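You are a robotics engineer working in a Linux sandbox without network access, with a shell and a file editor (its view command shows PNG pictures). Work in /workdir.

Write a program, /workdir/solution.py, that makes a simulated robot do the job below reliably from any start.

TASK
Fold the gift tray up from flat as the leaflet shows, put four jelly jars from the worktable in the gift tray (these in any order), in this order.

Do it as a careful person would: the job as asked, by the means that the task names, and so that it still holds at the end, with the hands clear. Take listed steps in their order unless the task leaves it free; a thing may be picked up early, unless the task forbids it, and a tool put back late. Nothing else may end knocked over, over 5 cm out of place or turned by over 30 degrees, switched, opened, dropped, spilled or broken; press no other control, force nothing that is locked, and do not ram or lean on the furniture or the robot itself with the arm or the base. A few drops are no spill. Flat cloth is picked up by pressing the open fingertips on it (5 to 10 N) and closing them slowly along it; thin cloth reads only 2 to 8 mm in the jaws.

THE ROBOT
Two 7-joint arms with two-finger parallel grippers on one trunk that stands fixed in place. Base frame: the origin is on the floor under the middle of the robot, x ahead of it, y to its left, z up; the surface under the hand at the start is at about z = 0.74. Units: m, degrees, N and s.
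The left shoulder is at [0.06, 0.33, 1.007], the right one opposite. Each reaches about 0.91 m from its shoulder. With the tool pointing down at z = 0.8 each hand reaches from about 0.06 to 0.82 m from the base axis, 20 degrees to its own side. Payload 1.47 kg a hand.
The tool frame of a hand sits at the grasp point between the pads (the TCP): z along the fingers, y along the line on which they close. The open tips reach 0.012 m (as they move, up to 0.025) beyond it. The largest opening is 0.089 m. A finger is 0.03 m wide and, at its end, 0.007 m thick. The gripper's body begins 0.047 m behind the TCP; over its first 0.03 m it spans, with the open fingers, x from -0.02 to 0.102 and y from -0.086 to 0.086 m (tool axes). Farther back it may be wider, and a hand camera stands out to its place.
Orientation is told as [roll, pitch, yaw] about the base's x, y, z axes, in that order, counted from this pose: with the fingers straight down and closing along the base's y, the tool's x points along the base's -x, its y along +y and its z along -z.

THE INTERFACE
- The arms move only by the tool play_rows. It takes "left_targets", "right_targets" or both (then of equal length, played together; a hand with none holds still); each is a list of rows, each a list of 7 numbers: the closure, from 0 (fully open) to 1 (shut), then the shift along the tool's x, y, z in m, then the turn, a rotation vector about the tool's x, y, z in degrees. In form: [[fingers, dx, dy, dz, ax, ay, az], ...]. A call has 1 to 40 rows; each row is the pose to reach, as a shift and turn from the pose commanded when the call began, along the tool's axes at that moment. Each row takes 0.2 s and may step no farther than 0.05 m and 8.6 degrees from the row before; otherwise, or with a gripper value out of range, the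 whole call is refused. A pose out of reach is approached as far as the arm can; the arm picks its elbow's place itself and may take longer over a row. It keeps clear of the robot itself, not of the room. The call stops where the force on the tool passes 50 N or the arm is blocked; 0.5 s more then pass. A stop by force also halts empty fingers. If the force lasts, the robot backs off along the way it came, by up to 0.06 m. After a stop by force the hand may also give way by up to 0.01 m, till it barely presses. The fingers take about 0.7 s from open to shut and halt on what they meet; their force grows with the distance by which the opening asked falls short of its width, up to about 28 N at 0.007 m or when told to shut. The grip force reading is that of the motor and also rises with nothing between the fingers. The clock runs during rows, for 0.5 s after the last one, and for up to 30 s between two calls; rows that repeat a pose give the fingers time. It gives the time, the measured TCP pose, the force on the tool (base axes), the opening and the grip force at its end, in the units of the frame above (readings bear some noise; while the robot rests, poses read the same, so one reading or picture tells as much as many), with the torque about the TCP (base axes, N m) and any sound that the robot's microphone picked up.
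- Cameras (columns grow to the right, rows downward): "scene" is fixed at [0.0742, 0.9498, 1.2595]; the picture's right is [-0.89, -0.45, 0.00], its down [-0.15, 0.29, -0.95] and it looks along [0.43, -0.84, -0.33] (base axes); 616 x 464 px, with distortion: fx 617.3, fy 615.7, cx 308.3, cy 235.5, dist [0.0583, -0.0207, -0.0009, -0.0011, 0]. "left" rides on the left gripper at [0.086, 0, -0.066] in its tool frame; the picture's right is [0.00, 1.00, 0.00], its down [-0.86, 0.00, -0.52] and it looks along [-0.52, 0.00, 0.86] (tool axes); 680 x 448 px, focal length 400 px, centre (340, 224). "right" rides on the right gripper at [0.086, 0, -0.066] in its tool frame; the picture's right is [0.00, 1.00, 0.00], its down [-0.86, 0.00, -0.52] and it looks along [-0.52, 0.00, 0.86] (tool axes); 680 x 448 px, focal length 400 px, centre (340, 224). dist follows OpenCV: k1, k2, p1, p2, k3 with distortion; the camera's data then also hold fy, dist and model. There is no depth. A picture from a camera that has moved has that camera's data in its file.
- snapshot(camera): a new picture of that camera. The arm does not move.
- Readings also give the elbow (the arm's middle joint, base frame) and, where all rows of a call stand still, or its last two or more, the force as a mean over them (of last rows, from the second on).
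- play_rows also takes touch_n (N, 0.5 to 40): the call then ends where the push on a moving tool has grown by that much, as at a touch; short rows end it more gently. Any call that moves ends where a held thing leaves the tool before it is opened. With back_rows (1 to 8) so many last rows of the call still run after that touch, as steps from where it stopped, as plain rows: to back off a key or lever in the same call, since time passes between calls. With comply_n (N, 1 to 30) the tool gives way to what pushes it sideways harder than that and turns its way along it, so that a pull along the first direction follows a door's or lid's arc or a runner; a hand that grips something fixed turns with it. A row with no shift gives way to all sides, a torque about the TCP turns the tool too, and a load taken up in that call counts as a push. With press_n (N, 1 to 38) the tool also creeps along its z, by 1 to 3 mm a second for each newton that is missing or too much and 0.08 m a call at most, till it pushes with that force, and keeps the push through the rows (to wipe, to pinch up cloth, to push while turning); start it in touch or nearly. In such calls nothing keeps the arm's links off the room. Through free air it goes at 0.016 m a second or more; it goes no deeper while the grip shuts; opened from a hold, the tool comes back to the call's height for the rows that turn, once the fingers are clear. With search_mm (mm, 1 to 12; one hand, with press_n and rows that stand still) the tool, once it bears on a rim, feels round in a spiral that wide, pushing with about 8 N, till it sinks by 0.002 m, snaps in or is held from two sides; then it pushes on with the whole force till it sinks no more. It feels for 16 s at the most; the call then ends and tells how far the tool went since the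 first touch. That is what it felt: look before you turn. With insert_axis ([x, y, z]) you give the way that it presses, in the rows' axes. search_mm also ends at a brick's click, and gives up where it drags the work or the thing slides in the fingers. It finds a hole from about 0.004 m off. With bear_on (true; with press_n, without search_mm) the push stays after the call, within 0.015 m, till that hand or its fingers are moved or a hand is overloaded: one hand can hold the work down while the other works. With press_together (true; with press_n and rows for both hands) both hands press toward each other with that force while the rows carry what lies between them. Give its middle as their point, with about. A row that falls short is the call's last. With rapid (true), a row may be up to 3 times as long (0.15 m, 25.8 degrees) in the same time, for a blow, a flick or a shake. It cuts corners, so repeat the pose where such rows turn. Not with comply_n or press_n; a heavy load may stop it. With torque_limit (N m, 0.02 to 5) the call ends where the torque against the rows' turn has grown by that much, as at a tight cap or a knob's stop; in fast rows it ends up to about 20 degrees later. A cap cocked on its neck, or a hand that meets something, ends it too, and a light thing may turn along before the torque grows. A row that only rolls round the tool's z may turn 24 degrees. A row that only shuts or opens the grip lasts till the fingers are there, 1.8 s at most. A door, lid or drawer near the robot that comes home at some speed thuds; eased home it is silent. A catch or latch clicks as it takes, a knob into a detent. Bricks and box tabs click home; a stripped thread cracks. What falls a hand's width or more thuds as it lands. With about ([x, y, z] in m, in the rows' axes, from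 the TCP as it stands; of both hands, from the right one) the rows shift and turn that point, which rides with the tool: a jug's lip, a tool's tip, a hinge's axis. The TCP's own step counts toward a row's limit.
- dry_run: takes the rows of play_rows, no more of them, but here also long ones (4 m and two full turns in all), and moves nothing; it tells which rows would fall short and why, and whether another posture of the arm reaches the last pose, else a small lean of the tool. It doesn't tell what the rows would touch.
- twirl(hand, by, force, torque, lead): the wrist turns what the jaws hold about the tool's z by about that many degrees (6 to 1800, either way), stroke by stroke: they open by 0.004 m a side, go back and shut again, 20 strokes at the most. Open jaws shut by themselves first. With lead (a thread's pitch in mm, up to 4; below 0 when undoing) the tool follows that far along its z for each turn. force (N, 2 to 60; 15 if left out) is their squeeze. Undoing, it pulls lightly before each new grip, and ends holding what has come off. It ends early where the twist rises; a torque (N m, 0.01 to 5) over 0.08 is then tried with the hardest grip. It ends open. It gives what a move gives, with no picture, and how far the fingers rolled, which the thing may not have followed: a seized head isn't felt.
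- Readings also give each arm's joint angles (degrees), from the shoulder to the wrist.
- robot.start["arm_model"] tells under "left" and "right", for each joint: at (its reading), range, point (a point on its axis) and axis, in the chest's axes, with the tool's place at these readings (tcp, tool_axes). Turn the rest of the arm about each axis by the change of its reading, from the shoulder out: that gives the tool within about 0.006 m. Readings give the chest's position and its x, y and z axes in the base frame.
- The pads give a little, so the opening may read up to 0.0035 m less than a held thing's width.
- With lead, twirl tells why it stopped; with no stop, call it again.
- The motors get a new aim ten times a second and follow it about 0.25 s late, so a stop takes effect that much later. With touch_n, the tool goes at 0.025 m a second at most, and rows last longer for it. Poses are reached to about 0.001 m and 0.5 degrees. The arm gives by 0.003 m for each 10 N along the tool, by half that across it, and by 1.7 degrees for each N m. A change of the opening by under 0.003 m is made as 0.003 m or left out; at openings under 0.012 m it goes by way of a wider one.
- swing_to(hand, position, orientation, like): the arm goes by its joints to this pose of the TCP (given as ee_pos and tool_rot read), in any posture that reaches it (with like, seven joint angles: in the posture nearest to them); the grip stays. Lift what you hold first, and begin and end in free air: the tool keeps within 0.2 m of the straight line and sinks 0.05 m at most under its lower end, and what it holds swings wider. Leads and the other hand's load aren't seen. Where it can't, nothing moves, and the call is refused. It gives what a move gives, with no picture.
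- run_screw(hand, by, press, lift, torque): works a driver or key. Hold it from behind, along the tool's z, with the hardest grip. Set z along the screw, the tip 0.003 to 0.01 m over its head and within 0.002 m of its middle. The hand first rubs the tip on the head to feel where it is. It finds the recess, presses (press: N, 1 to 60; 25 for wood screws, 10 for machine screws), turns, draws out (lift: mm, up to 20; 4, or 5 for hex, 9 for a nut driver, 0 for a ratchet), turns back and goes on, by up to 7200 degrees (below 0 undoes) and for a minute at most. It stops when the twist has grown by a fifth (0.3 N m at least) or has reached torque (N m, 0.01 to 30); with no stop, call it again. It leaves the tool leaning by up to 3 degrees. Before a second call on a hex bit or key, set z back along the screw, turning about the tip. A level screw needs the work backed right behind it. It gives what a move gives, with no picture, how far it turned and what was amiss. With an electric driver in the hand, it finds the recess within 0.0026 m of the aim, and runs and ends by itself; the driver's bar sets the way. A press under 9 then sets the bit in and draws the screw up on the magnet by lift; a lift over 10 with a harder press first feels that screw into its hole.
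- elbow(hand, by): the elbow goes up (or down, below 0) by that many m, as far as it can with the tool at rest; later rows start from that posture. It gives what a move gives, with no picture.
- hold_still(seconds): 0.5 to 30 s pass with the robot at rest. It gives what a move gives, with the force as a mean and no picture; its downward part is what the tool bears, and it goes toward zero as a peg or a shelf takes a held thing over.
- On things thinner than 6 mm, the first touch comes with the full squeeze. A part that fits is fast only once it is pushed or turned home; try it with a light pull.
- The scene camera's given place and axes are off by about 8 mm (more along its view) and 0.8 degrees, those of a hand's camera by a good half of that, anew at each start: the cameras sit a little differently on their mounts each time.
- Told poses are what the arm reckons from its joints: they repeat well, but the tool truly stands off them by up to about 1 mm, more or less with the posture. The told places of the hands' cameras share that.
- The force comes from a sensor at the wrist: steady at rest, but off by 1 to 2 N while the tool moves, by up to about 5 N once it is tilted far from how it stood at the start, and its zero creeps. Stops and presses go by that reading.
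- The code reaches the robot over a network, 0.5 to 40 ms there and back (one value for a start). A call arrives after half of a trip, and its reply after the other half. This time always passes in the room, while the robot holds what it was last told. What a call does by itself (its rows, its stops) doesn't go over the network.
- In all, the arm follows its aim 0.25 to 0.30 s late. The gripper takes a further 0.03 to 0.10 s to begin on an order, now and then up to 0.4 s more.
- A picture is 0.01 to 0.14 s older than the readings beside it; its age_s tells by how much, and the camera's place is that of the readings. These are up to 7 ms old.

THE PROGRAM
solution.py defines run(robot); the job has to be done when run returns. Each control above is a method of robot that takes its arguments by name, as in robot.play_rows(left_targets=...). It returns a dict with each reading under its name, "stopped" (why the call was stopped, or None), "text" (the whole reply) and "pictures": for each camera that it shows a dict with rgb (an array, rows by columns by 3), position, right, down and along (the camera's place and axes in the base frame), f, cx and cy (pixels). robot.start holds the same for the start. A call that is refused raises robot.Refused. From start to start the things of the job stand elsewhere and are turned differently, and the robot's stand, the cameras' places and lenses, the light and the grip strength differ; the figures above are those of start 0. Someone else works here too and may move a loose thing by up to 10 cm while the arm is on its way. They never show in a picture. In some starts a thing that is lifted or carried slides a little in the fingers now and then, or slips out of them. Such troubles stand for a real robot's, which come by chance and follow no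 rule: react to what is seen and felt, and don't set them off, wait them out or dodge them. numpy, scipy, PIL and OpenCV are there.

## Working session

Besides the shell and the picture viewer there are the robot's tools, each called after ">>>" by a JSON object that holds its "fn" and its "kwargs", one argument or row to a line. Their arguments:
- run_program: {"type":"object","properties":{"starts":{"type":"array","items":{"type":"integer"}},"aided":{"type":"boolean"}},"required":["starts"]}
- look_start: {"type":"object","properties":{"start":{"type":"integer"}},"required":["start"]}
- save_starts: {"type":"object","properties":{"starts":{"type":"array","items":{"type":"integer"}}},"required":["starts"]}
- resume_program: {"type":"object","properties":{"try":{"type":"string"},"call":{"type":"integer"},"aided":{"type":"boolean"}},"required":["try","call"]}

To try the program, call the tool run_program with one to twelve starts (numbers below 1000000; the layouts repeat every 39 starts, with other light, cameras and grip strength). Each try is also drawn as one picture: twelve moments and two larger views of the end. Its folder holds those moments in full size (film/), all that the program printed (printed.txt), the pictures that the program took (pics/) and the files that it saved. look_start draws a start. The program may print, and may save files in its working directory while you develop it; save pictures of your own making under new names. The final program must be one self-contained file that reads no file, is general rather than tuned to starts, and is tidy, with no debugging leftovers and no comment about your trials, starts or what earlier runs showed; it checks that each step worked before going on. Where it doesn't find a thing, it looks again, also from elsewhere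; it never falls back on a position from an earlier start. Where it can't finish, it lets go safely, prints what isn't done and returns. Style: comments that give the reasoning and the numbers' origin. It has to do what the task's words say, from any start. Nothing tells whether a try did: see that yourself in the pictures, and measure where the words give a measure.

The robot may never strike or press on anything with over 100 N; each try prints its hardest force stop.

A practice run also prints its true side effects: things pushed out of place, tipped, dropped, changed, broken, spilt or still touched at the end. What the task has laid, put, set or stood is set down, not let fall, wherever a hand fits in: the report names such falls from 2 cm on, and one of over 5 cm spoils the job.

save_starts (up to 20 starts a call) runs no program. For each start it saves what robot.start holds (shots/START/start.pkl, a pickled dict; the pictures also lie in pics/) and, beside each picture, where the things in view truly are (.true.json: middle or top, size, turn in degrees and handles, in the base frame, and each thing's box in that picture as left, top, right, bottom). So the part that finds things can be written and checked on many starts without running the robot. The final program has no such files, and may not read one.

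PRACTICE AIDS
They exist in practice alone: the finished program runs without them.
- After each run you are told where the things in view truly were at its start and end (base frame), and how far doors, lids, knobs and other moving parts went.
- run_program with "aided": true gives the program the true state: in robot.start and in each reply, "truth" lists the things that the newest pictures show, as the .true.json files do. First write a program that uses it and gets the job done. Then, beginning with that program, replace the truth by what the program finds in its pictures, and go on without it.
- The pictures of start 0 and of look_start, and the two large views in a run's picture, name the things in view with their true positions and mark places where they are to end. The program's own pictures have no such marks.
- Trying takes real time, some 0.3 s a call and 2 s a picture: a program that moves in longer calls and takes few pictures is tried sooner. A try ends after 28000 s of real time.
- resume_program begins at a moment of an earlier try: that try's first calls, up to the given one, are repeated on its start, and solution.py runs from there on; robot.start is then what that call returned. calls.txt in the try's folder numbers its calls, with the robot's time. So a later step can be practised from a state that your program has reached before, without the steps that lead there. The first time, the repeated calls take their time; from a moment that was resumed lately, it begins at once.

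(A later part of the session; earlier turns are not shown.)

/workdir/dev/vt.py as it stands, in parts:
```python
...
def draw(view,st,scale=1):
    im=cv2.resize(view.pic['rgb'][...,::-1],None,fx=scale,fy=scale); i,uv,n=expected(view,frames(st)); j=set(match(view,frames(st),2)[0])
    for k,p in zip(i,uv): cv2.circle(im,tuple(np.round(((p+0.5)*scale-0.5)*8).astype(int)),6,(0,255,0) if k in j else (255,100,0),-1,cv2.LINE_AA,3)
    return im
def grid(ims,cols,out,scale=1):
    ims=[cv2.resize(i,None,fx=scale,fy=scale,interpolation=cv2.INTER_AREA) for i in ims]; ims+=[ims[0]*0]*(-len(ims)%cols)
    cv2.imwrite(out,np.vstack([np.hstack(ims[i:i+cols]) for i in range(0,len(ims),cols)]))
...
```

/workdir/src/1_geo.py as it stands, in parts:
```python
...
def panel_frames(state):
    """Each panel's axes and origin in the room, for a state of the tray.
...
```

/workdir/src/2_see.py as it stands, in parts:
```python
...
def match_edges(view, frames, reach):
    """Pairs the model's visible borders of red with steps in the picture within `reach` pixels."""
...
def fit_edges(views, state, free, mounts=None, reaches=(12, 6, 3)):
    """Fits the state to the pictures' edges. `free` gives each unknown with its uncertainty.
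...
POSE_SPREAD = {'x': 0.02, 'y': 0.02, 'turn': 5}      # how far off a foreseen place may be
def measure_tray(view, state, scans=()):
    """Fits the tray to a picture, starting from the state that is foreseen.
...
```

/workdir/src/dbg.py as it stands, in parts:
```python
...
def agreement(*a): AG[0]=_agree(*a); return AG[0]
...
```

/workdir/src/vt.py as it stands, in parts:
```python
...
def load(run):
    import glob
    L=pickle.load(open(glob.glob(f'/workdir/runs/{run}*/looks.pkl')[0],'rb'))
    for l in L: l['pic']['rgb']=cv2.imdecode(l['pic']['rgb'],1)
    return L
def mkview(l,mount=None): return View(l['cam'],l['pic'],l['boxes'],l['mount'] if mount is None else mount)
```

```bash
cd /workdir; cat > dev/w1.py <<'E'
exec(open('src/vt.py').read())
L=load('036_start36'); ims=[]
l=[l for l in L if l['call']==128][0]; v=mkview(l)
def score(c): return np.sum(np.clip(match_edges(v,panel_frames(c),3).strength,0,0.6)-0.2)
st=measure_tray(v,l['state'],()); print(st['wall',1],score(st),agreement(v,st)); ims.append(draw(v,l['pic']['rgb'],st))
s2=measure_tray(v,{**l['state'],('wall',1):64},()); print(s2['wall',1],score(s2),agreement(v,s2)); ims.append(draw(v,l['pic']['rgb'],s2))
for r in ('036_start19','036_start2','036_start5'):
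    L=load(r)
    for l in L:
        if l['cam']!='scene':
            v=mkview(l); st=measure_tray(v,l['state']); t=l['truth']
            print(r,l['call'],l['tag'],l['cam'],np.round([(st[k]-t[k])*m for k,m in(('x',1e3),('y',1e3),('turn',1))],1),agreement(v,st),agreement(v,st,4), np.round([t['x'],t['y'],t['turn']],3))
    l=[l for l in L if l['tag']=='slide'][-1 if r!='x' else 0]; v=mkview(l); ims.append(draw(v,l['pic']['rgb'],measure_tray(v,l['state'])))
grid(ims,2,'dev/a.png',1)
E
python3 dev/w1.py
```

```text
11.625870888285124 123.83449 (np.float64(0.9620991253644315), np.int64(330))
66.53047603626852 122.63573 (np.float64(0.9671641791044776), np.int64(324))
036_start19 2 prepare left [-519.   31.  -28.] (np.float64(0.0), np.int64(0)) (np.float64(0.0), np.int64(0)) [ 0.519 -0.031 28.   ]
036_start19 3 prepare right [-519.   31.  -28.] (np.float64(0.0), np.int64(0)) (np.float64(0.0), np.int64(0)) [ 0.519 -0.031 28.   ]
036_start19 9 prepare left [ 0.4  0.7 -1. ] (np.float64(0.4507936507936508), np.int64(142)) (np.float64(0.5365079365079365), np.int64(169)) [ 0.519 -0.031 28.   ]
036_start19 11 slide left [ 0.9  1.8 -1.1] (np.float64(0.43389830508474575), np.int64(128)) (np.float64(0.5254237288135594), np.int64(155)) [ 0.519 -0.031 28.   ]
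036_start19 13 slide left [ 0.9  1.9 -1.1] (np.float64(0.43686006825938567), np.int64(128)) (np.float64(0.5324232081911263), np.int64(156)) [ 0.519 -0.031 28.   ]
036_start19 14 slide right [ 0.3  1.9 -0.2] (np.float64(1.0), np.int64(45)) (np.float64(1.0), np.int64(45)) [ 0.519 -0.031 28.   ]
036_start19 16 slide left [ 0.4  0.6 -0.9] (np.float64(0.4588607594936709), np.int64(145)) (np.float64(0.5348101265822784), np.int64(169)) [ 0.519 -0.031 28.   ]
036_start19 18 slide left [ 0.4  0.4 -0.9] (np.float64(0.45569620253164556), np.int64(144)) (np.float64(0.5379746835443038), np.int64(170)) [ 0.519 -0.031 28.   ]
036_start19 19 slide right [ 0.3  1.9 -0.2] (np.float64(1.0), np.int64(45)) (np.float64(1.0), np.int64(45)) [ 0.519 -0.031 28.   ]
036_start19 21 slide left [-0.2  2.3 -0.4] (np.float64(0.4870967741935484), np.int64(151)) (np.float64(0.5516129032258065), np.int64(171)) [ 0.519 -0.031 28.   ]
036_start19 23 slide left [-0.4  2.2 -0.4] (np.float64(0.47266881028938906), np.int64(147)) (np.float64(0.5498392282958199), np.int64(171)) [ 0.519 -0.031 28.   ]
036_start19 24 slide right [ 0.3  2.  -0. ] (np.float64(1.0), np.int64(47)) (np.float64(1.0), np.int64(47)) [ 0.519 -0.031 28.   ]
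036_start19 26 slide left [-6.7 -3.6 -0.3] (np.float64(0.5289079229122056), np.int64(247)) (np.float64(0.6124197002141327), np.int64(286)) [ 0.519 -0.031 28.   ]
036_start19 28 slide left [-6.8 -3.6 -0.3] (np.float64(0.5267665952890792), np.int64(246)) (np.float64(0.6167023554603854), np.int64(288)) [ 0.519 -0.031 28.   ]
036_start19 29 slide right [ 0.9  0.9 -0. ] (np.float64(1.0), np.int64(47)) (np.float64(1.0), np.int64(47)) [ 0.519 -0.031 28.   ]
036_start2 2 prepare left [-617. -134.    4.] (np.float64(0.0), np.int64(0)) (np.float64(0.0), np.int64(0)) [ 0.617  0.134 -4.   ]
036_start2 3 prepare right [-617. -134.    4.] (np.float64(0.0), np.int64(0)) (np.float64(0.0), np.int64(0)) [ 0.617  0.134 -4.   ]
036_start2 9 prepare left [ 5.1  0.9 -0.1] (np.float64(0.7727272727272727), np.int64(187)) (np.float64(0.9256198347107438), np.int64(224)) [ 0.617  0.134 -4.   ]
036_start2 11 slide left [ 4.6 -0.7 -0.2] (np.float64(0.7488372093023256), np.int64(161)) (np.float64(0.9162790697674419), np.int64(197)) [ 0.617  0.134 -4.   ]
036_start2 19 slide left [ 3.  -2.   0.5] (np.float64(0.5734767025089605), np.int64(160)) (np.float64(0.7741935483870968), np.int64(216)) [0.526 0.031 0.   ]
036_start2 21 slide left [ 2.8 -2.3  0.5] (np.float64(0.5627240143369175), np.int64(157)) (np.float64(0.7455197132616488), np.int64(208)) [0.526 0.031 0.   ]
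036_start2 22 slide right [-7.3 -4.9  0.3] (np.float64(1.0), np.int64(33)) (np.float64(1.0), np.int64(33)) [0.526 0.031 0.   ]
036_start2 24 slide left [ 2.8  0.9 -0.8] (np.float64(0.7229299363057324), np.int64(227)) (np.float64(0.7961783439490446), np.int64(250)) [0.526 0.031 0.   ]
036_start2 26 calibrate left [ 3.8 -1.2  0.3] (np.float64(0.7610294117647058), np.int64(207)) (np.float64(0.875), np.int64(238)) [0.526 0.031 0.   ]
036_start2 28 calibrate left [-0.7 -5.9  0.1] (np.float64(0.9078341013824884), np.int64(197)) (np.float64(0.9769585253456221), np.int64(212)) [0.526 0.031 0.   ]
036_start2 30 calibrate left [-6.9 -0.4 -0.1] (np.float64(0.8288973384030418), np.int64(218)) (np.float64(0.9391634980988594), np.int64(247)) [0.526 0.031 0.   ]
036_start2 32 calibrate left [-6.5  0.2 -0. ] (np.float64(0.9221556886227545), np.int64(154)) (np.float64(0.9880239520958084), np.int64(165)) [0.526 0.031 0.   ]
036_start2 34 calibrate left [-2.9 -5.  -0.7] (np.float64(0.8037974683544303), np.int64(127)) (np.float64(0.9620253164556962), np.int64(152)) [0.526 0.031 0.   ]
036_start2 36 calibrate left [ 2.6  1.  -0.8] (np.float64(0.8690476190476191), np.int64(146)) (np.float64(0.9821428571428571), np.int64(165)) [0.526 0.031 0.   ]
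036_start2 39 calibrate right [-4.8 -3.1  0. ] (np.float64(0.8344155844155844), np.int64(257)) (np.float64(0.9285714285714286), np.int64(286)) [0.526 0.031 0.   ]
036_start2 41 calibrate right [-2.  -2.2  0.4] (np.float64(0.7647058823529411), np.int64(169)) (np.float64(0.8642533936651584), np.int64(191)) [0.526 0.031 0.   ]
036_start2 43 calibrate right [-0.2  0.8  0.2] (np.float64(0.8525641025641025), np.int64(266)) (np.float64(0.9903846153846154), np.int64(309)) [0.526 0.031 0.   ]
036_start2 45 calibrate right [-2.8  1.7  0.8] (np.float64(0.9704142011834319), np.int64(164)) (np.float64(1.0), np.int64(169)) [0.526 0.031 0.   ]
036_start2 47 calibrate right [-2.6 -3.1  0.7] (np.float64(0.7791411042944786), np.int64(127)) (np.float64(0.8282208588957055), np.int64(135)) [0.526 0.031 0.   ]
036_start2 49 calibrate right [-5.1 -3.8  0.2] (np.float64(0.9821428571428571), np.int64(165)) (np.float64(0.9940476190476191), np.int64(167)) [0.526 0.031 0.   ]
036_start2 52 prepare left [-3.3  0.2 -0.4] (np.float64(0.9936305732484076), np.int64(156)) (np.float64(0.9936305732484076), np.int64(156)) [0.526 0.031 0.   ]
036_start2 53 prepare right [-2.7 -1.8 -0. ] (np.float64(0.9883040935672515), np.int64(169)) (np.float64(0.9941520467836257), np.int64(170)) [0.526 0.031 0.   ]
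036_start2 56 slide left [-2.  -0.4 -0.4] (np.float64(0.8535714285714285), np.int64(239)) (np.float64(0.9321428571428572), np.int64(261)) [0.526 0.031 0.   ]
036_start2 64 slide left [-2.3 -0.2  0.1] (np.float64(0.8363636363636363), np.int64(230)) (np.float64(0.9709090909090909), np.int64(267)) [0.507 0.015 0.   ]
036_start2 71 secure right [-2.9 -1.   0.6] (np.float64(0.9950248756218906), np.int64(200)) (np.float64(1.0), np.int64(201)) [0.509 0.014 0.   ]
036_start2 84 crease_back_wall left [-3.2  0.7 -0.6] (np.float64(0.6868327402135231), np.int64(193)) (np.float64(0.7686832740213523), np.int64(216)) [ 0.507  0.018 -1.   ]
036_start2 87 slide left [-2.3  0.7 -0.7] (np.float64(0.7436823104693141), np.int64(206)) (np.float64(0.8194945848375451), np.int64(227)) [ 0.507  0.018 -1.   ]
036_start2 95 slide left [-3.2  0.3 -0.2] (np.float64(0.7588652482269503), np.int64(214)) (np.float64(0.8191489361702128), np.int64(231)) [ 0.504  0.013 -1.   ]
036_start2 102 secure right [-4.7 -1.3  0.9] (np.float64(0.9583333333333334), np.int64(161)) (np.float64(0.9880952380952381), np.int64(166)) [ 0.506  0.012 -1.   ]
036_start2 110 fold_wall right [-13.3  -0.8   0.7] (np.float64(0.5590062111801242), np.int64(90)) (np.float64(0.5652173913043478), np.int64(91)) [0.514 0.012 3.   ]
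036_start2 123 fold_wall right [-1.9 -1.1 -0.6] (np.float64(0.5817307692307693), np.int64(121)) (np.float64(0.5913461538461539), np.int64(123)) [0.515 0.013 4.   ]
036_start2 133 fold_wall right [-1.3 -1.  -0.5] (np.float64(0.9830028328611898), np.int64(347)) (np.float64(0.9943342776203966), np.int64(351)) [0.513 0.012 3.   ]
036_start2 138 fold_wall right [-1.3 -0.8 -0.5] (np.float64(0.9747191011235955), np.int64(347)) (np.float64(0.9915730337078652), np.int64(353)) [0.513 0.012 3.   ]
036_start2 152 fold_wall right [-1.9 -0.7 -0.5] (np.float64(0.8268156424581006), np.int64(296)) (np.float64(0.8379888268156425), np.int64(300)) [0.513 0.012 3.   ]
036_start2 161 fold_ear right [-1.8 -0.9 -0.7] (np.float64(0.8101604278074866), np.int64(303)) (np.float64(0.8181818181818182), np.int64(306)) [0.511 0.011 2.   ]
036_start2 170 fold_ear right [-3.  -0.5 -0.2] (np.float64(0.6871508379888268), np.int64(246)) (np.float64(0.8798882681564246), np.int64(315)) [0.511 0.011 2.   ]
036_start2 177 slide right [-2.7 -0.7  0.1] (np.float64(0.9791666666666666), np.int64(564)) (np.float64(0.9965277777777778), np.int64(574)) [0.505 0.015 2.   ]
036_start2 185 slide right [-2.2 -0.4 -0. ] (np.float64(0.9793459552495697), np.int64(569)) (np.float64(0.9948364888123924), np.int64(578)) [0.503 0.012 1.   ]
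036_start2 192 secure left [-0.1  0.9  0.1] (np.float64(0.8943089430894309), np.int64(330)) (np.float64(0.9728997289972899), np.int64(359)) [0.504 0.013 1.   ]
036_start2 201 fold_ear left [-0.1  0.9  0.1] (np.float64(0.8384401114206128), np.int64(301)) (np.float64(0.8690807799442897), np.int64(312)) [0.504 0.013 1.   ]
036_start2 210 fold_ear left [-1.   0.7  0.2] (np.float64(0.7811634349030471), np.int64(282)) (np.float64(0.8670360110803325), np.int64(313)) [0.505 0.013 1.   ]
036_start2 220 fold_end left [ 0.1  0.2 -0.3] (np.float64(0.577023498694517), np.int64(221)) (np.float64(0.6422976501305483), np.int64(246)) [0.505 0.013 1.   ]
036_start2 236 fold_end left [-0.2  5.9 -0.2] (np.float64(0.5181818181818182), np.int64(171)) (np.float64(0.593939393939394), np.int64(196)) [0.505 0.014 1.   ]
036_start2 256 fold_end left [-0.2 -0.  -0.1] (np.float64(0.8673469387755102), np.int64(170)) (np.float64(0.9693877551020408), np.int64(190)) [0.505 0.016 1.   ]
036_start2 263 slide left [-1.5 -0.6 -0.3] (np.float64(0.957983193277311), np.int64(456)) (np.float64(0.9915966386554622), np.int64(472)) [0.503 0.014 1.   ]
036_start2 270 secure right [-1.2 -0.1 -0.6] (np.float64(0.941358024691358), np.int64(305)) (np.float64(0.9783950617283951), np.int64(317)) [0.504 0.013 1.   ]
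036_start2 280 fold_end right [-0.4 -0.6 -0.1] (np.float64(0.625), np.int64(210)) (np.float64(0.6636904761904762), np.int64(223)) [0.504 0.013 1.   ]
036_start2 290 fold_end right [-0.4 -0.5 -0.1] (np.float64(0.7397959183673469), np.int64(290)) (np.float64(0.7653061224489796), np.int64(300)) [0.504 0.013 1.   ]
036_start2 306 fold_end right [-0.2 -0.3 -0.1] (np.float64(0.4028436018957346), np.int64(170)) (np.float64(0.4218009478672986), np.int64(178)) [0.504 0.013 1.   ]
036_start2 328 fold_end right [-0.4  0.4 -0.2] (np.float64(0.9344262295081968), np.int64(228)) (np.float64(0.9918032786885246), np.int64(242)) [0.504 0.01  1.   ]
036_start2 335 slide left [-1.7 -0.4 -0.2] (np.float64(0.9235294117647059), np.int64(314)) (np.float64(0.9852941176470589), np.int64(335)) [0.502 0.013 1.   ]
036_start2 343 slide left [-2.4  0.1 -0.4] (np.float64(0.9560117302052786), np.int64(326)) (np.float64(0.9882697947214076), np.int64(337)) [0.574 0.01  0.   ]
036_start2 345 count_jars left [-1.6 -0.1 -0.4] (np.float64(1.0), np.int64(163)) (np.float64(1.0), np.int64(163)) [0.574 0.01  0.   ]
036_start2 348 survey left [-3.   1.  -0.4] (np.float64(0.9583333333333334), np.int64(69)) (np.float64(0.9722222222222222), np.int64(70)) [0.574 0.01  0.   ]
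036_start2 350 survey left [-2.8  2.1 -0.4] (np.float64(0.8795180722891566), np.int64(146)) (np.float64(0.9939759036144579), np.int64(165)) [0.574 0.01  0.   ]
036_start2 352 survey left [-2.3  0.5 -0.4] (np.float64(0.8811881188118812), np.int64(89)) (np.float64(0.9603960396039604), np.int64(97)) [0.574 0.01  0.   ]
036_start2 355 pick right [-2.  -0.  -0.4] (np.float64(0.0), np.int64(0)) (np.float64(0.0), np.int64(0)) [0.574 0.01  0.   ]
036_start2 361 set_in right [-2.  -0.1 -0.5] (np.float64(0.9710144927536232), np.int64(67)) (np.float64(1.0), np.int64(69)) [0.574 0.01  0.   ]
036_start2 367 count_jars right [-2.2 -0.1 -0.3] (np.float64(1.0), np.int64(157)) (np.float64(1.0), np.int64(157)) [0.574 0.01  0.   ]
036_start2 371 pick left [-2.3 -0.5 -0.2] (np.float64(0.0), np.int64(0)) (np.float64(0.0), np.int64(0)) [0.574 0.01  0.   ]
036_start2 377 set_in left [-2.2  1.3 -0.3] (np.float64(0.9841269841269841), np.int64(62)) (np.float64(1.0), np.int64(63)) [0.574 0.01  0.   ]
036_start2 383 count_jars left [-1.2  0.7 -0.4] (np.float64(0.9573170731707317), np.int64(157)) (np.float64(0.9573170731707317), np.int64(157)) [0.574 0.01  0.   ]
036_start2 385 pick left [-2.2  0.  -0.3] (np.float64(0.0), np.int64(0)) (np.float64(0.0), np.int64(0)) [0.574 0.01  0.   ]
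036_start2 391 set_in left [-2.  -0.1 -0.5] (np.float64(0.92), np.int64(69)) (np.float64(0.92), np.int64(69)) [0.574 0.01  0.   ]
036_start2 397 count_jars left [-1.6 -0.4 -0.5] (np.float64(0.9631901840490797), np.int64(157)) (np.float64(0.9631901840490797), np.int64(157)) [0.574 0.011 0.   ]
036_start2 399 pick left [-2.3  0.  -0.4] (np.float64(0.0), np.int64(0)) (np.float64(0.0), np.int64(0)) [0.574 0.011 0.   ]
036_start2 405 set_in left [-1.4  0.2 -0.4] (np.float64(0.9054054054054054), np.int64(67)) (np.float64(0.9054054054054054), np.int64(67)) [0.574 0.011 0.   ]
036_start2 411 count_jars left [-1.4 -0.5 -0.4] (np.float64(0.9567901234567902), np.int64(155)) (np.float64(0.9567901234567902), np.int64(155)) [0.574 0.011 0.   ]
036_start5 2 prepare left [-578.  -73.  -24.] (np.float64(0.0), np.int64(0)) (np.float64(0.0), np.int64(0)) [ 0.578  0.073 24.   ]
036_start5 3 prepare right [-578.  -73.  -24.] (np.float64(0.0), np.int64(0)) (np.float64(0.0), np.int64(0)) [ 0.578  0.073 24.   ]
036_start5 9 prepare left [-2.2 -4.4 -0.3] (np.float64(0.589171974522293), np.int64(185)) (np.float64(0.7770700636942676), np.int64(244)) [ 0.578  0.073 24.   ]
036_start5 11 slide left [-2.7 -4.9 -0.5] (np.float64(0.4697986577181208), np.int64(140)) (np.float64(0.6610738255033557), np.int64(197)) [ 0.578  0.073 24.   ]
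036_start5 13 slide left [-2.7 -4.9 -0.4] (np.float64(0.46488294314381273), np.int64(139)) (np.float64(0.6655518394648829), np.int64(199)) [ 0.578  0.073 24.   ]
036_start5 14 slide right [-0.5  0.7 -0.5] (np.float64(0.0), np.int64(0)) (np.float64(0.0), np.int64(0)) [ 0.578  0.073 24.   ]
036_start5 16 slide left [-2.  -4.5 -0.2] (np.float64(0.6038338658146964), np.int64(189)) (np.float64(0.7699680511182109), np.int64(241)) [ 0.578  0.073 24.   ]
036_start5 25 slide left [-6.3 -7.3 -0.7] (np.float64(0.4397163120567376), np.int64(124)) (np.float64(0.5354609929078015), np.int64(151)) [0.482 0.018 2.   ]
036_start5 27 slide left [-6.4 -7.3 -0.7] (np.float64(0.4412811387900356), np.int64(124)) (np.float64(0.5409252669039146), np.int64(152)) [0.482 0.018 2.   ]
036_start5 28 slide right [-8.5 -4.9 -0.1] (np.float64(0.927536231884058), np.int64(64)) (np.float64(1.0), np.int64(69)) [0.482 0.018 2.   ]
036_start5 30 slide left [-4.9 -2.3  0.3] (np.float64(0.4462025316455696), np.int64(141)) (np.float64(0.6930379746835443), np.int64(219)) [0.482 0.018 2.   ]
036_start5 32 slide left [-4.9 -2.3  0.2] (np.float64(0.4208860759493671), np.int64(133)) (np.float64(0.6835443037974683), np.int64(216)) [0.482 0.018 2.   ]
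036_start5 33 slide right [-8.4 -4.8 -0.1] (np.float64(0.9420289855072463), np.int64(65)) (np.float64(1.0), np.int64(69)) [0.482 0.018 2.   ]
036_start5 35 slide left [-4.6 -2.3  0.2] (np.float64(0.40705128205128205), np.int64(127)) (np.float64(0.6153846153846154), np.int64(192)) [0.482 0.018 2.   ]
036_start5 37 slide left [-4.6 -2.2  0.2] (np.float64(0.391025641025641), np.int64(122)) (np.float64(0.6057692307692307), np.int64(189)) [0.482 0.018 2.   ]
036_start5 38 slide right [-8.5 -4.8 -0. ] (np.float64(0.9420289855072463), np.int64(65)) (np.float64(1.0), np.int64(69)) [0.482 0.018 2.   ]
036_start5 40 slide left [-4.3 -2.3  0. ] (np.float64(0.5913312693498453), np.int64(191)) (np.float64(0.7585139318885449), np.int64(245)) [0.482 0.018 2.   ]
036_start5 42 slide left [-4.3 -2.2  0. ] (np.float64(0.5962732919254659), np.int64(192)) (np.float64(0.7546583850931677), np.int64(243)) [0.482 0.018 2.   ]
036_start5 43 slide right [-8.5 -4.8 -0. ] (np.float64(0.9420289855072463), np.int64(65)) (np.float64(1.0), np.int64(69)) [0.482 0.018 2.   ]
```

View /workdir/dev/a.png

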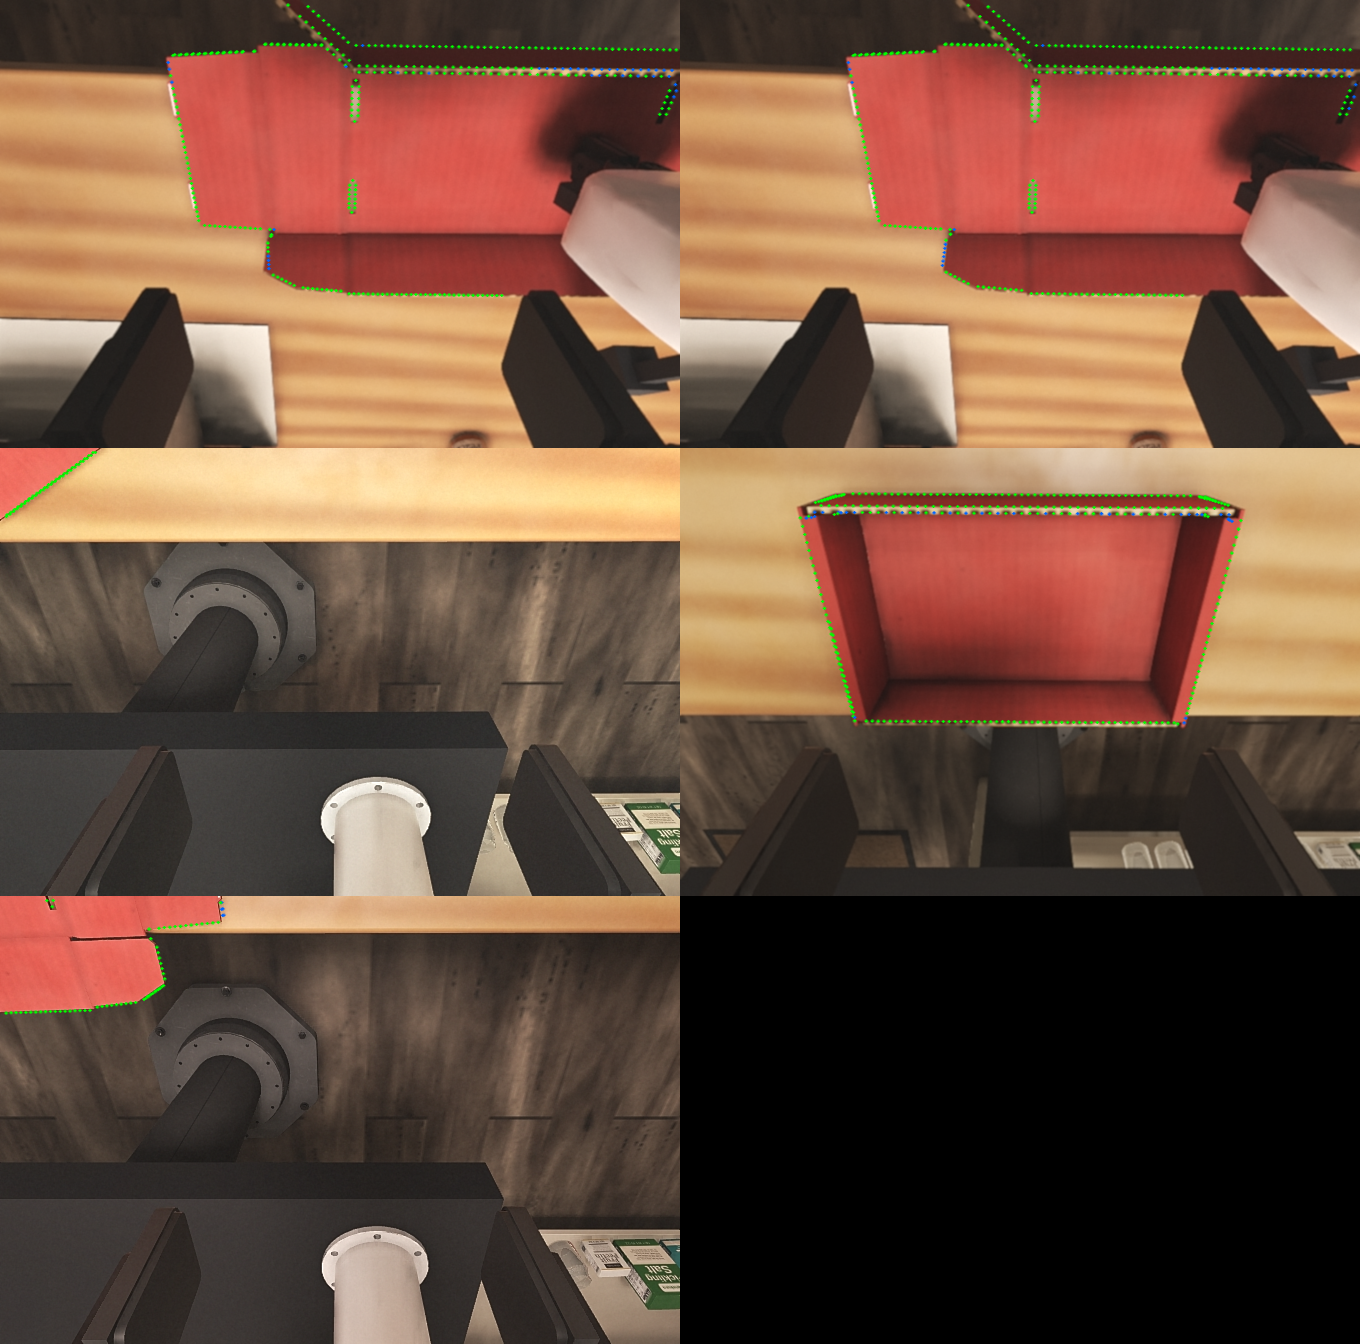

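```bash
cd /workdir; sed -i "s#runs/{run}\*/looks.pkl#runs/{run}/looks.pkl#" src/vt.py; cat > dev/w1.py <<'E'
exec(open('src/vt.py').read())
ims=[]
for r,c in (('036_start19',11),('036_start19',26),('036_start2',-3),('036_start5',25)):
    L=load(r); l=[l for l in L if l['call']==c][0] if c>0 else [l for l in L if l['cam']=='left'][-2]
    v=mkview(l); st=measure_tray(v,l['state']); print(r,l['call'],agreement(v,st),agreement(v,st,4),agreement(v,st,7)); ims.append(draw(v,l['pic']['rgb'],st))
grid(ims,2,'dev/a.png',1)
E
python3 dev/w1.py
```

```text
036_start19 11 (np.float64(0.43389830508474575), np.int64(128)) (np.float64(0.5254237288135594), np.int64(155)) (np.float64(0.5932203389830508), np.int64(175))
036_start19 26 (np.float64(0.5289079229122056), np.int64(247)) (np.float64(0.6124197002141327), np.int64(286)) (np.float64(0.8822269807280514), np.int64(412))
036_start2 32 (np.float64(0.5775075987841946), np.int64(190)) (np.float64(0.6778115501519757), np.int64(223)) (np.float64(0.9483282674772037), np.int64(312))
036_start5 25 (np.float64(0.4397163120567376), np.int64(124)) (np.float64(0.5354609929078015), np.int64(151)) (np.float64(0.6347517730496454), np.int64(179))
```

View /workdir/dev/a.png

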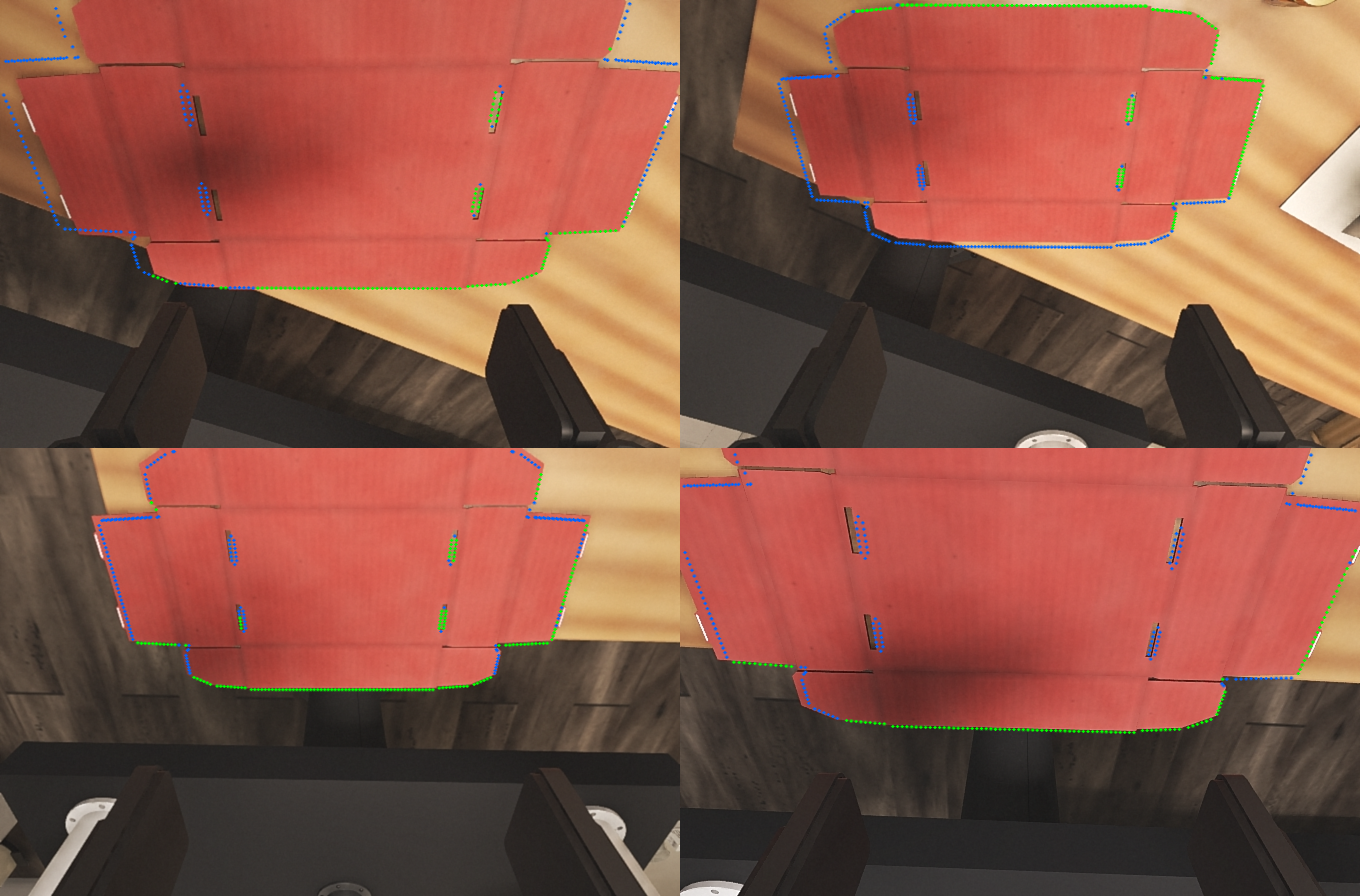

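```bash
cd /workdir; cat > dev/w1.py <<'E'
exec(open('src/vt.py').read())
for r,lo in (('036_start19',9),('036_start2',19),('036_start5',25)):
    L=[l for l in load(r) if l['cam']=='left' and l['call']>=lo and l['tag']=='slide']
    vs=[mkview(l) for l in L]; m={'left':np.zeros(6)}
    st=fit_edges(vs,L[-1]['state'],POSE_SPREAD,m,reaches=(20,12,6,3,3)); t=L[-1]['truth']
    print(r,len(vs),np.round(m['left']*1000,1),np.round([(st[k]-t[k])*m for k,m in(('x',1e3),('y',1e3),('turn',1))],1),[round(agreement(v,st)[0],2) for v in vs], L[0]['pic']['f'])
    for l in L[:1]:
        v=mkview(l); m={'left':np.zeros(6)}; st=fit_edges([v],l['state'],POSE_SPREAD,m,reaches=(20,12,6,3,3)); print('  single',np.round(m['left']*1000,1),np.round([(st[k]-t[k])*m for k,m in(('x',1e3),('y',1e3),('turn',1))],1),agreement(v,st))
    print([ (t['name'],t.get('size')) for t in L[0]['things'] if t['name']=='gift tray'])
E
python3 dev/w1.py; grep -h "^cal" runs/036*/log.txt | cut -c1-60
```

```text
036_start19 8 [  7.   -2.  -12.8   2.2  -8.1  13.2] [ 5.4 -6.8 -1.3] [np.float64(0.96), np.float64(0.96), np.float64(0.98), np.float64(0.97), np.float64(0.97), np.float64(0.95), np.float64(0.99), np.float64(0.99)] 399.9
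  single [-0.2  4.1 -7.9 -3.7 -3.8 -2.1] [-5.8 -4.9 -0.4] (np.float64(0.9625850340136054), np.int64(283))
[('gift tray', [0.216, 0.133, 0.003])]
036_start2 7 [-6.6  0.8  5.   9.7  4.6 -2.8] [ 0.4  4.5 -0.8] [np.float64(1.0), np.float64(1.0), np.float64(1.0), np.float64(1.0), np.float64(1.0), np.float64(0.99), np.float64(0.99)] 399.9
  single [ 0.5 -1.3  3.3 12.3  1.2  1.3] [ 3.5 -2.  -1.1] (np.float64(0.9964285714285714), np.int64(279))
[('gift tray', [0.216, 0.133, 0.003])]
036_start5 8 [11.2  0.6  5.1  9.3  0.  -4.2] [ -1.5 -14.1  -0.3] [np.float64(1.0), np.float64(1.0), np.float64(1.0), np.float64(1.0), np.float64(1.0), np.float64(1.0), np.float64(1.0), np.float64(1.0)] 399.9
  single [ 0.3 -0.8  3.1 13.9 -1.3 -1.3] [ 1.2 -2.8 -0.5] (np.float64(0.996268656716418), np.int64(267))
[('gift tray', [0.216, 0.133, 0.003])]
cal right [ 1.1  1.9  1.9  3.6  9.1 -1.2] sb59 y1 t0.6(-0 -0
cal left [-0.8 -3.   0.5 -2.7  3.4 -0.4] sb59 y1 t0.6(-0 +0 
cal right [-2.1 -0.4 -7.9 -0.3  1.3 -7.3] sb50 y3 t2.9(-1 -1
cal left [-1.5 -1.2  6.8  6.6  3.6 -4.2] sb50 y4 t2.7(-1 -0 
cal left [ 0.2  3.6  5.3 -2.4  0.1  0.1] sb48 y31 t-0.3(-2 -
cal right [-4.9  0.9 -3.8  6.9  6.8  4.7] sb48 y30 t-0.0(-2 
cal left [-2.2  0.  -6.6  8.2  3.5 -2.7] sb55 y19 t-0.1(-0 +
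cal right [-0.4 -3.7 -0.9  2.2 13.4 -5.5] sb55 y20 t0.1(+0 +
cal left [-0.2 -2.7 -1.5  4.1 -5.4  0.9] sb54 y42 t-0.6(-1 -
cal right [-0.6  0.2  1.2  9.1  3.5 -1.1] sb53 y41 t-0.3(-2 
cal right [-1.7 -1.7  4.7 -8.7  2.   0.3] sb63 y-4 t-2.6(-2 
cal left [ 3.9 -0.9  7.5 -0.1 -1.8 -4. ] sb65 y-4 t-2.9(+0 -
cal left [ 2.4  0.4 -2.2 -1.5 -3.5 -4. ] sb51 y38 t-0.5(+0 +
cal right [-2.8  5.3  3.9  7.8  3.4 -6.6] sb51 y39 t-0.4(+1 
cal left [-4.1  5.  -1.7  2.2 -0.8  5.9] sb47 y19 t-2.1(-2 +
cal right [-1.2  3.3  6.8  6.6  6.8 -3. ] sb48 y19 t-1.8(-1 
cal left [-0.1  0.5  2.6  7.8  2.6  2.3] sb58 y21 t-0.1(-1 +
cal right [-4.7  1.3 -2.3 -6.1  4.2 -8.7] sb59 y20 t-0.1(-1 
```

```bash
cd /workdir; for s in 21 33; do echo == $s; sed -n '/^fold_wall\[-1\]/,$p' runs/036_start$s/log.txt | cut -c1-190; done
```

```text
== 21
fold_wall[-1] 84-123 t=240 ->None sb42 y12 t3.4(-2 -1 -0.6) w-94 e---38 e-+-38 w+21/26
   . 133 r 0.98/347 sb41 y11 t2.5(-1 -1 -0.5) w-93 e---38 e-+-38 w+12/64 e+-2
  ! 135 approach r [] in row 3 (right hand): the force on the tool changed by as muc [-0.1, -0.4, 2.3]
   . 138 r 0.97/348 sb41 y11 t2.5(-1 -1 -0.5) w-93 e---38 e-+-38 w+13/64 e+-2/0 e++2
   . 152 r 0.97/369 sb41 y11 t2.5(-2 -1 -0.5) w-94 e---38 e-+-38 w+97 e+--47/-44 e++2/-44
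fold_wall[1] 123-152 t=334 ->None sb41 y11 t2.5(-2 -1 -0.5) w-94 e---38 e-+-38 w+97 e+--47/-44 e++-47/-44
   . 161 r 0.89/332 sb39 y10 t1.3(-2 -1 -0.7) w-93 e---38 e-+-38 w+91 e+-93/89 e++-47/-44
fold_ear['right', 1] 152-161 t=376 ->None sb39 y10 t1.3(-2 -1 -0.7) w-93 e---38 e-+-38 w+91 e+-93/89 e++-47/-44
   . 170 r 0.92/320 sb39 y11 t1.3(-1 -0 -0.7) w-89 e--88 e-+-38 w+91 e+-92/89 e++-47/-44
fold_ear['right', -1] 161-170 t=417 ->None sb39 y11 t1.3(-1 -0 -0.7) w-89 e--88 e-+-38 w+91 e+-92/89 e++-47/-44
   . 177 r 0.98/564 sb32 y14 t2.1(-3 -1 +0.1) w-90 e--88 e-+-38 w+89 e+-91/89 e++-44
   . 185 r 0.98/569 sb30 y12 t1.0(-2 -0 -0.0) w-90 e--88 e-+-38 w+89 e+-91 e++-43
   . 192 l 0.89/330 sb33 y14 t1.1(-0 +1 +0.1) w-88 e--88 e-+-38 w+91 e+-91 e++-47/-44
   . 201 l 0.89/319 sb33 y14 t1.1(-0 +1 +0.1) w-88 e--88 e-+-37 w+91 e+-91 e++88
fold_ear['left', 1] 170-201 t=504 ->None sb33 y14 t1.1(-0 +1 +0.1) w-88 e--88 e-+-37 w+91 e+-91 e++88
   . 210 l 0.84/299 sb34 y14 t1.2(-1 +1 +0.2) w-88 e--88 e-+90 w+91 e+-91 e++87
fold_ear['left', -1] 201-210 t=546 ->None sb34 y14 t1.2(-1 +1 +0.2) w-88 e--88 e-+90 w+91 e+-91 e++87
raise_end['left'] 210-218 t=590 ->None o0.0506
   . 220 l 0.83/313 sb34 y13 t0.8(-0 +0 -0.2) w-88 e--88 e-+90 w+91 e+-91/88 e++86/90 o+49/52 t+32/48 i+20/2
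roll_end['left'] 220-234 t=629 ->False o0.0358
   . 236 l 0.79/166 sb34 y21 t0.7(-0 +7 -0.3) w-88 e--88 e-+90 w+91 e+-91/88 e++87/90 o+90 t+0/70 i+3/106
roll_end['left'] 236-250 t=670 ->True o0.0272
  heard 253 click, click
press_tabs['left'] 250-254 t=675 ->None o0.0000
   . 256 l 0.87/170 sb34 y16 t0.9(-0 -0 -0.1) w-88 e--88 e-+90 w+91 e+-91/88 e++86/90 o+88 t+94/85 i+86/94
fold_end['left'] 210-256 t=676 ->None sb34 y16 t0.9(-0 -0 -0.1) w-88 e--88 e-+90 w+91 e+-91/88 e++86/90 o+90 t+94/85 i+86/94
   . 263 l 0.96/456 sb31 y13 t0.7(-1 -1 -0.3) w-90 e--88 e-+90 w+89 e+-91/88 e++86/90 o+89 t+93/85 i+86/94
   . 270 r 0.94/305 sb32 y13 t0.4(-1 -0 -0.6) w-89 e--88 e-+90 w+91 e+-90 e++86/90 o+89 t+93/85 i+86/94
raise_end['right'] 270-278 t=763 ->None o0.0496
   . 280 r 0.92/349 sb33 y12 t0.9(-0 -1 -0.1) w-88 e--88 e-+90 w+91 e+-90 e++86/90 o-53 t-44/48 i-3 o+89 t+93/85 i+86/94
  ! 286 roll_end r [] in row 3 (right hand): the held thing left the tool; the comma [0.2, 1.4, 2.3]
roll_end['right'] 280-288 t=790 ->False o0.0579
   . 290 r 0.89/338 sb33 y14 t0.8(-0 +1 -0.2) w-88 e--87 e-+90 w+91 e+-89 e++86/90 o-51/86 t-45/51 i-24/17 o+89 t+93/85 i+86/94
roll_end['right'] 290-304 t=826 ->False o0.0352
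  heard 305 click, click
   . 306 r 0.71/194 sb33 y6 t0.9(-0 -7 -0.1) w-88 e--89 e-+90 w+91 e+-89 e++86/90 o-88 t-0/80 i-6/99 o+89 t+93/85 i+86/94
roll_end['right'] 306-320 t=864 ->True o0.0275
press_tabs['right'] 320-325 t=871 ->None o0.0000
   . 328 r 0.93/228 sb33 y10 t0.8(-0 +0 -0.2) w-88 e--89 e-+90 w+91 e+-89 e++86/90 o-89 t-94 i-86 o+89 t+93/85 i+86/94
fold_end['right'] 256-328 t=874 ->None sb33 y10 t0.8(-0 +0 -0.2) w-88 e--89 e-+90 w+91 e+-89 e++86/90 o-90 t-94 i-86 o+89 t+93/85 i+86/94
   . 335 l 0.92/314 sb30 y13 t0.8(-2 -0 -0.2) w-91 e--89 e-+90 w+88 e+-89 e++86/90 o-90 t-94 i-86 o+89 t+93/85 i+86/94
   . 343 l 0.96/326 sb101 y10 t-0.4(-2 +0 -0.4) w-91 e--89 e-+90 w+88 e+-89 e++87/90 o-91 t-93 i-86 o+90 t+91/85 i+86/94
   . spot 345 1.00/161 sb101 y10 t-0.4(-2 -0 -0.4) w-90
count_jars 343 []
survey 345 [[0.816, -0.038], [0.82, 0.138], [0.852, 0.059], [0.888, 0.211]]
pick['right'] 353-359 t=940 ->True o0.0400
   . spot 361 0.99/70 sb101 y10 t-0.5(-3 -0 -0.5) w-90
set_in['right'] 359-363 t=947 ->None o0.0400
   . spot 367 1.00/157 sb101 y9 t-0.2(-2 -1 -0.2) w-90 
count_jars 365 [[0.032, 0.042]]
pick['left'] 369-375 t=966 ->True o0.0397
   . spot 377 1.00/64 sb101 y11 t-0.3(-3 +1 -0.3) w-90
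set_in['left'] 375-379 t=973 ->None o0.0397
   . spot 383 0.96/155 sb101 y10 t-0.3(-2 +0 -0.3) w-90
count_jars 381 [[0.031, -0.042], [0.032, 0.042]]
pick['left'] 383-389 t=987 ->True o0.0397
   . spot 391 0.92/67 sb100 y10 t-0.5(-3 -0 -0.5) w-90
set_in['left'] 389-393 t=995 ->None o0.0397
   . spot 397 0.96/154 sb101 y11 t-0.4(-2 +0 -0.4) w-90
count_jars 395 [[-0.019, 0.042], [0.031, -0.043], [0.032, 0.041]]
pick['left'] 397-403 t=1009 ->True o0.0397
   . spot 405 0.90/65 sb100 y11 t-0.4(-3 +0 -0.4) w-90
set_in['left'] 403-407 t=1017 ->None o0.0397
   . spot 411 0.95/152 sb101 y10 t-0.3(-2 -1 -0.3) w-90
count_jars 409 [[-0.019, 0.043], [-0.018, -0.042], [0.031, -0.042], [0.032, 0.042]]
== 33
fold_wall[-1] 78-117 t=237 ->None sb41 y13 t2.4(-2 -0 +0.4) w-94 e---36 e-+-36 w+24
   . 126 r 0.98/347 sb41 y11 t1.6(-0 -2 -0.4) w-93 e---35 e-+-36 w+12/65
  ! 128 approach r [] in row 2 (right hand): the force on the tool changed by as muc [0.2, 0.0, 1.5]
   . 131 r 0.98/345 sb41 y11 t1.6(-0 -2 -0.4) w-93 e---35 e-+-36 w+12/65 e+-2
  ! 133 approach r [] in row 3 (right hand): the force on the tool changed by as muc [-0.1, -0.6, 1.5]
   . 136 r 0.98/348 sb41 y11 t1.6(-0 -2 -0.4) w-93 e---35 e-+-36 w+12/65 e+-3/0 e++2/-0
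  ! 138 approach r [] in row 3 (right hand): the force on the tool changed by as muc [0.4, -0.3, 1.4]
   . 141 r 0.98/347 sb42 y12 t1.6(+0 -1 -0.4) w-93 e---35 e-+-36 w+13/65 e+-2 e++3/-0
   . 155 r 0.98/366 sb41 y11 t1.6(-0 -2 -0.4) w-93 e---35 e-+-36 w+97 e+--45/-43 e++2/-43
fold_wall[1] 117-155 t=359 ->None sb41 y11 t1.6(-0 -2 -0.4) w-93 e---35 e-+-36 w+97 e+--45/-43 e++-45/-43
   . 164 r 0.95/371 sb41 y11 t1.0(+0 -2 -0.0) w-93 e---35 e-+-36 w+91 e+-88 e++-45/-43
fold_ear['right', 1] 155-164 t=401 ->None sb41 y11 t1.0(+0 -2 -0.0) w-93 e---35 e-+-36 w+91 e+-88 e++-45/-43
   . 173 r 0.97/357 sb41 y11 t1.0(+0 -1 -0.0) w-88 e--87 e-+-36 w+91 e+-88 e++-45/-43
fold_ear['right', -1] 164-173 t=442 ->None sb41 y11 t1.0(+0 -1 -0.0) w-88 e--87 e-+-36 w+91 e+-88 e++-45/-43
   . 181 r 0.98/563 sb32 y15 t1.7(-2 -1 -0.3) w-90 e--88 e-+-36 w+88 e+-89/87 e++-43
   . 189 r 0.98/560 sb31 y13 t0.8(-2 -1 -0.2) w-90 e--87 e-+-36 w+89 e+-89/87 e++-43
   . 196 l 0.97/373 sb35 y15 t0.8(+0 -0 -0.2) w-88 e--87 e-+-36 w+90 e+-89/87 e++-45/-43
   . 205 l 0.92/353 sb35 y15 t0.8(+1 +0 -0.2) w-88 e--87 e-+-36 w+90 e+-89/87 e++88
fold_ear['left', 1] 173-205 t=530 ->None sb35 y15 t0.8(+1 +0 -0.2) w-88 e--87 e-+-36 w+90 e+-89/87 e++88
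   . 214 l 0.94/351 sb35 y15 t0.9(+1 +0 -0.1) w-88 e--87 e-+91 w+90 e+-89/87 e++87
fold_ear['left', -1] 205-214 t=571 ->None sb35 y15 t0.9(+1 +0 -0.1) w-88 e--87 e-+91 w+90 e+-89/87 e++87
raise_end['left'] 214-222 t=616 ->None o0.0499
   . 224 l 0.83/327 sb36 y15 t0.6(+0 -0 -0.4) w-88 e--87 e-+90 w+91 e+-89/87 e++87/90 o+49/52 t+61/48 i+-7/2
roll_end['left'] 224-238 t=654 ->True o0.0271
  heard 241 click, click
press_tabs['left'] 238-242 t=660 ->None o0.0000
   . 244 l 0.81/242 sb36 y23 t0.7(+1 +8 -0.3) w-88 e--87 e-+90 w+91 e+-89/87 e++90 o+87/90 t+15/89 i+-12/90
fold_end['left'] 214-244 t=661 ->None sb36 y23 t0.7(+1 +8 -0.3) w-88 e--87 e-+90 w+91 e+-89/87 e++90 o+90 t+94/89 i+86/90
   . 251 l 0.98/438 sb34 y14 t0.5(+0 -0 -0.5) w-90 e--87 e-+90 w+89 e+-88 e++90 o+90 t+93/89 i+86/90
   . 258 r 0.96/340 sb35 y12 t0.3(+0 -2 -0.7) w-89 e--87 e-+90 w+90 e+-88 e++90 o+90 t+93/89 i+86/90
raise_end['right'] 258-266 t=749 ->None o0.0499
   . 268 r 0.95/344 sb37 y13 t1.7(-0 -1 -0.3) w-88 e--87/90 e-+90 w+91 e+-88 e++90 o-53 t-44/48 i-4/2 o+90 t+93/89 i+86/90
roll_end['right'] 268-282 t=787 ->True o0.0276
  heard 285 click, click
press_tabs['right'] 282-286 t=793 ->None o0.0000
   . 288 r 0.95/197 sb37 y12 t1.8(-0 -1 -0.2) w-88 e--87/90 e-+90 w+91 e+-88 e++90 o-90 t-94/89 i-86/90 o+90 t+93/89 i+86/90
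fold_end['right'] 244-288 t=794 ->None sb37 y12 t1.8(-0 -1 -0.2) w-88 e--87/90 e-+90 w+91 e+-88 e++90 o-90 t-94/89 i-86/90 o+90 t+93/89 i+86/90
   . 295 l 0.98/327 sb34 y14 t1.7(-1 -1 -0.3) w-90 e--87/90 e-+90 w+89 e+-88 e++90 o-90 t-93/89 i-86/90 o+89 t+93/89 i+87/90
   . 303 l 0.97/334 sb102 y12 t-0.8(-0 -0 +0.2) w-90 e--87/90 e-+90 w+89 e+-88 e++90 o-90 t-91/89 i-85/90 o+90 t+93/89 i+87/90
   . spot 305 1.00/161 sb102 y11 t-0.8(-0 -1 +0.2) w-90
count_jars 303 []
survey 305 [[0.83, -0.042], [0.866, 0.163], [0.867, 0.236], [0.879, 0.072]]
pick['right'] 313-318 t=862 ->False o0.0000
survey 320 [[0.866, 0.163], [0.868, 0.236], [0.879, 0.072], [0.89, -0.114]]
pick['left'] 327-333 t=884 ->True o0.0400
   . spot 338 1.00/17 sb59 y-4 t32.0(-44 -16 +33.0) w-
   . spot 343 0.33/5 sb100 y11 t-0.5(-3 -1 +0.5) w-90
   . spot 348 1.00/15 sb100 y11 t-0.5(-3 -1 +0.5) w-90
set_in['left'] 333-350 t=898 ->None o0.0400
   . spot 354 1.00/164 sb102 y11 t-0.7(-1 -1 +0.3) w-90
count_jars 352 [[0.03, 0.042]]
pick['left'] 354-360 t=913 ->True o0.0400
   . spot 362 0.99/68 sb103 y13 t-0.8(+0 +1 +0.2) w-90
set_in['left'] 360-364 t=921 ->None o0.0400
   . spot 368 0.96/156 sb102 y11 t-0.7(-1 -1 +0.3) w-90
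count_jars 366 [[0.03, 0.042], [0.031, -0.043]]
pick['left'] 368-374 t=935 ->True o0.0391
   . spot 376 0.98/84 sb101 y11 t-0.8(-2 -1 +0.2) w-90
set_in['left'] 374-378 t=943 ->None o0.0391
   . spot 382 0.96/157 sb102 y12 t-0.8(-0 -0 +0.2) w-90
count_jars 380 [[-0.018, 0.043], [0.032, -0.043], [0.03, 0.042]]
pick['right'] 384-390 t=963 ->True o0.0391
   . spot 392 0.92/79 sb101 y13 t-0.7(-1 +1 +0.3) w-90
set_in['right'] 390-394 t=972 ->None o0.0391
   . spot 398 0.96/153 sb102 y11 t-0.6(-1 -1 +0.4) w-90
count_jars 396 [[-0.019, -0.041], [-0.018, 0.043], [0.031, -0.043], [0.03, 0.043]]
```

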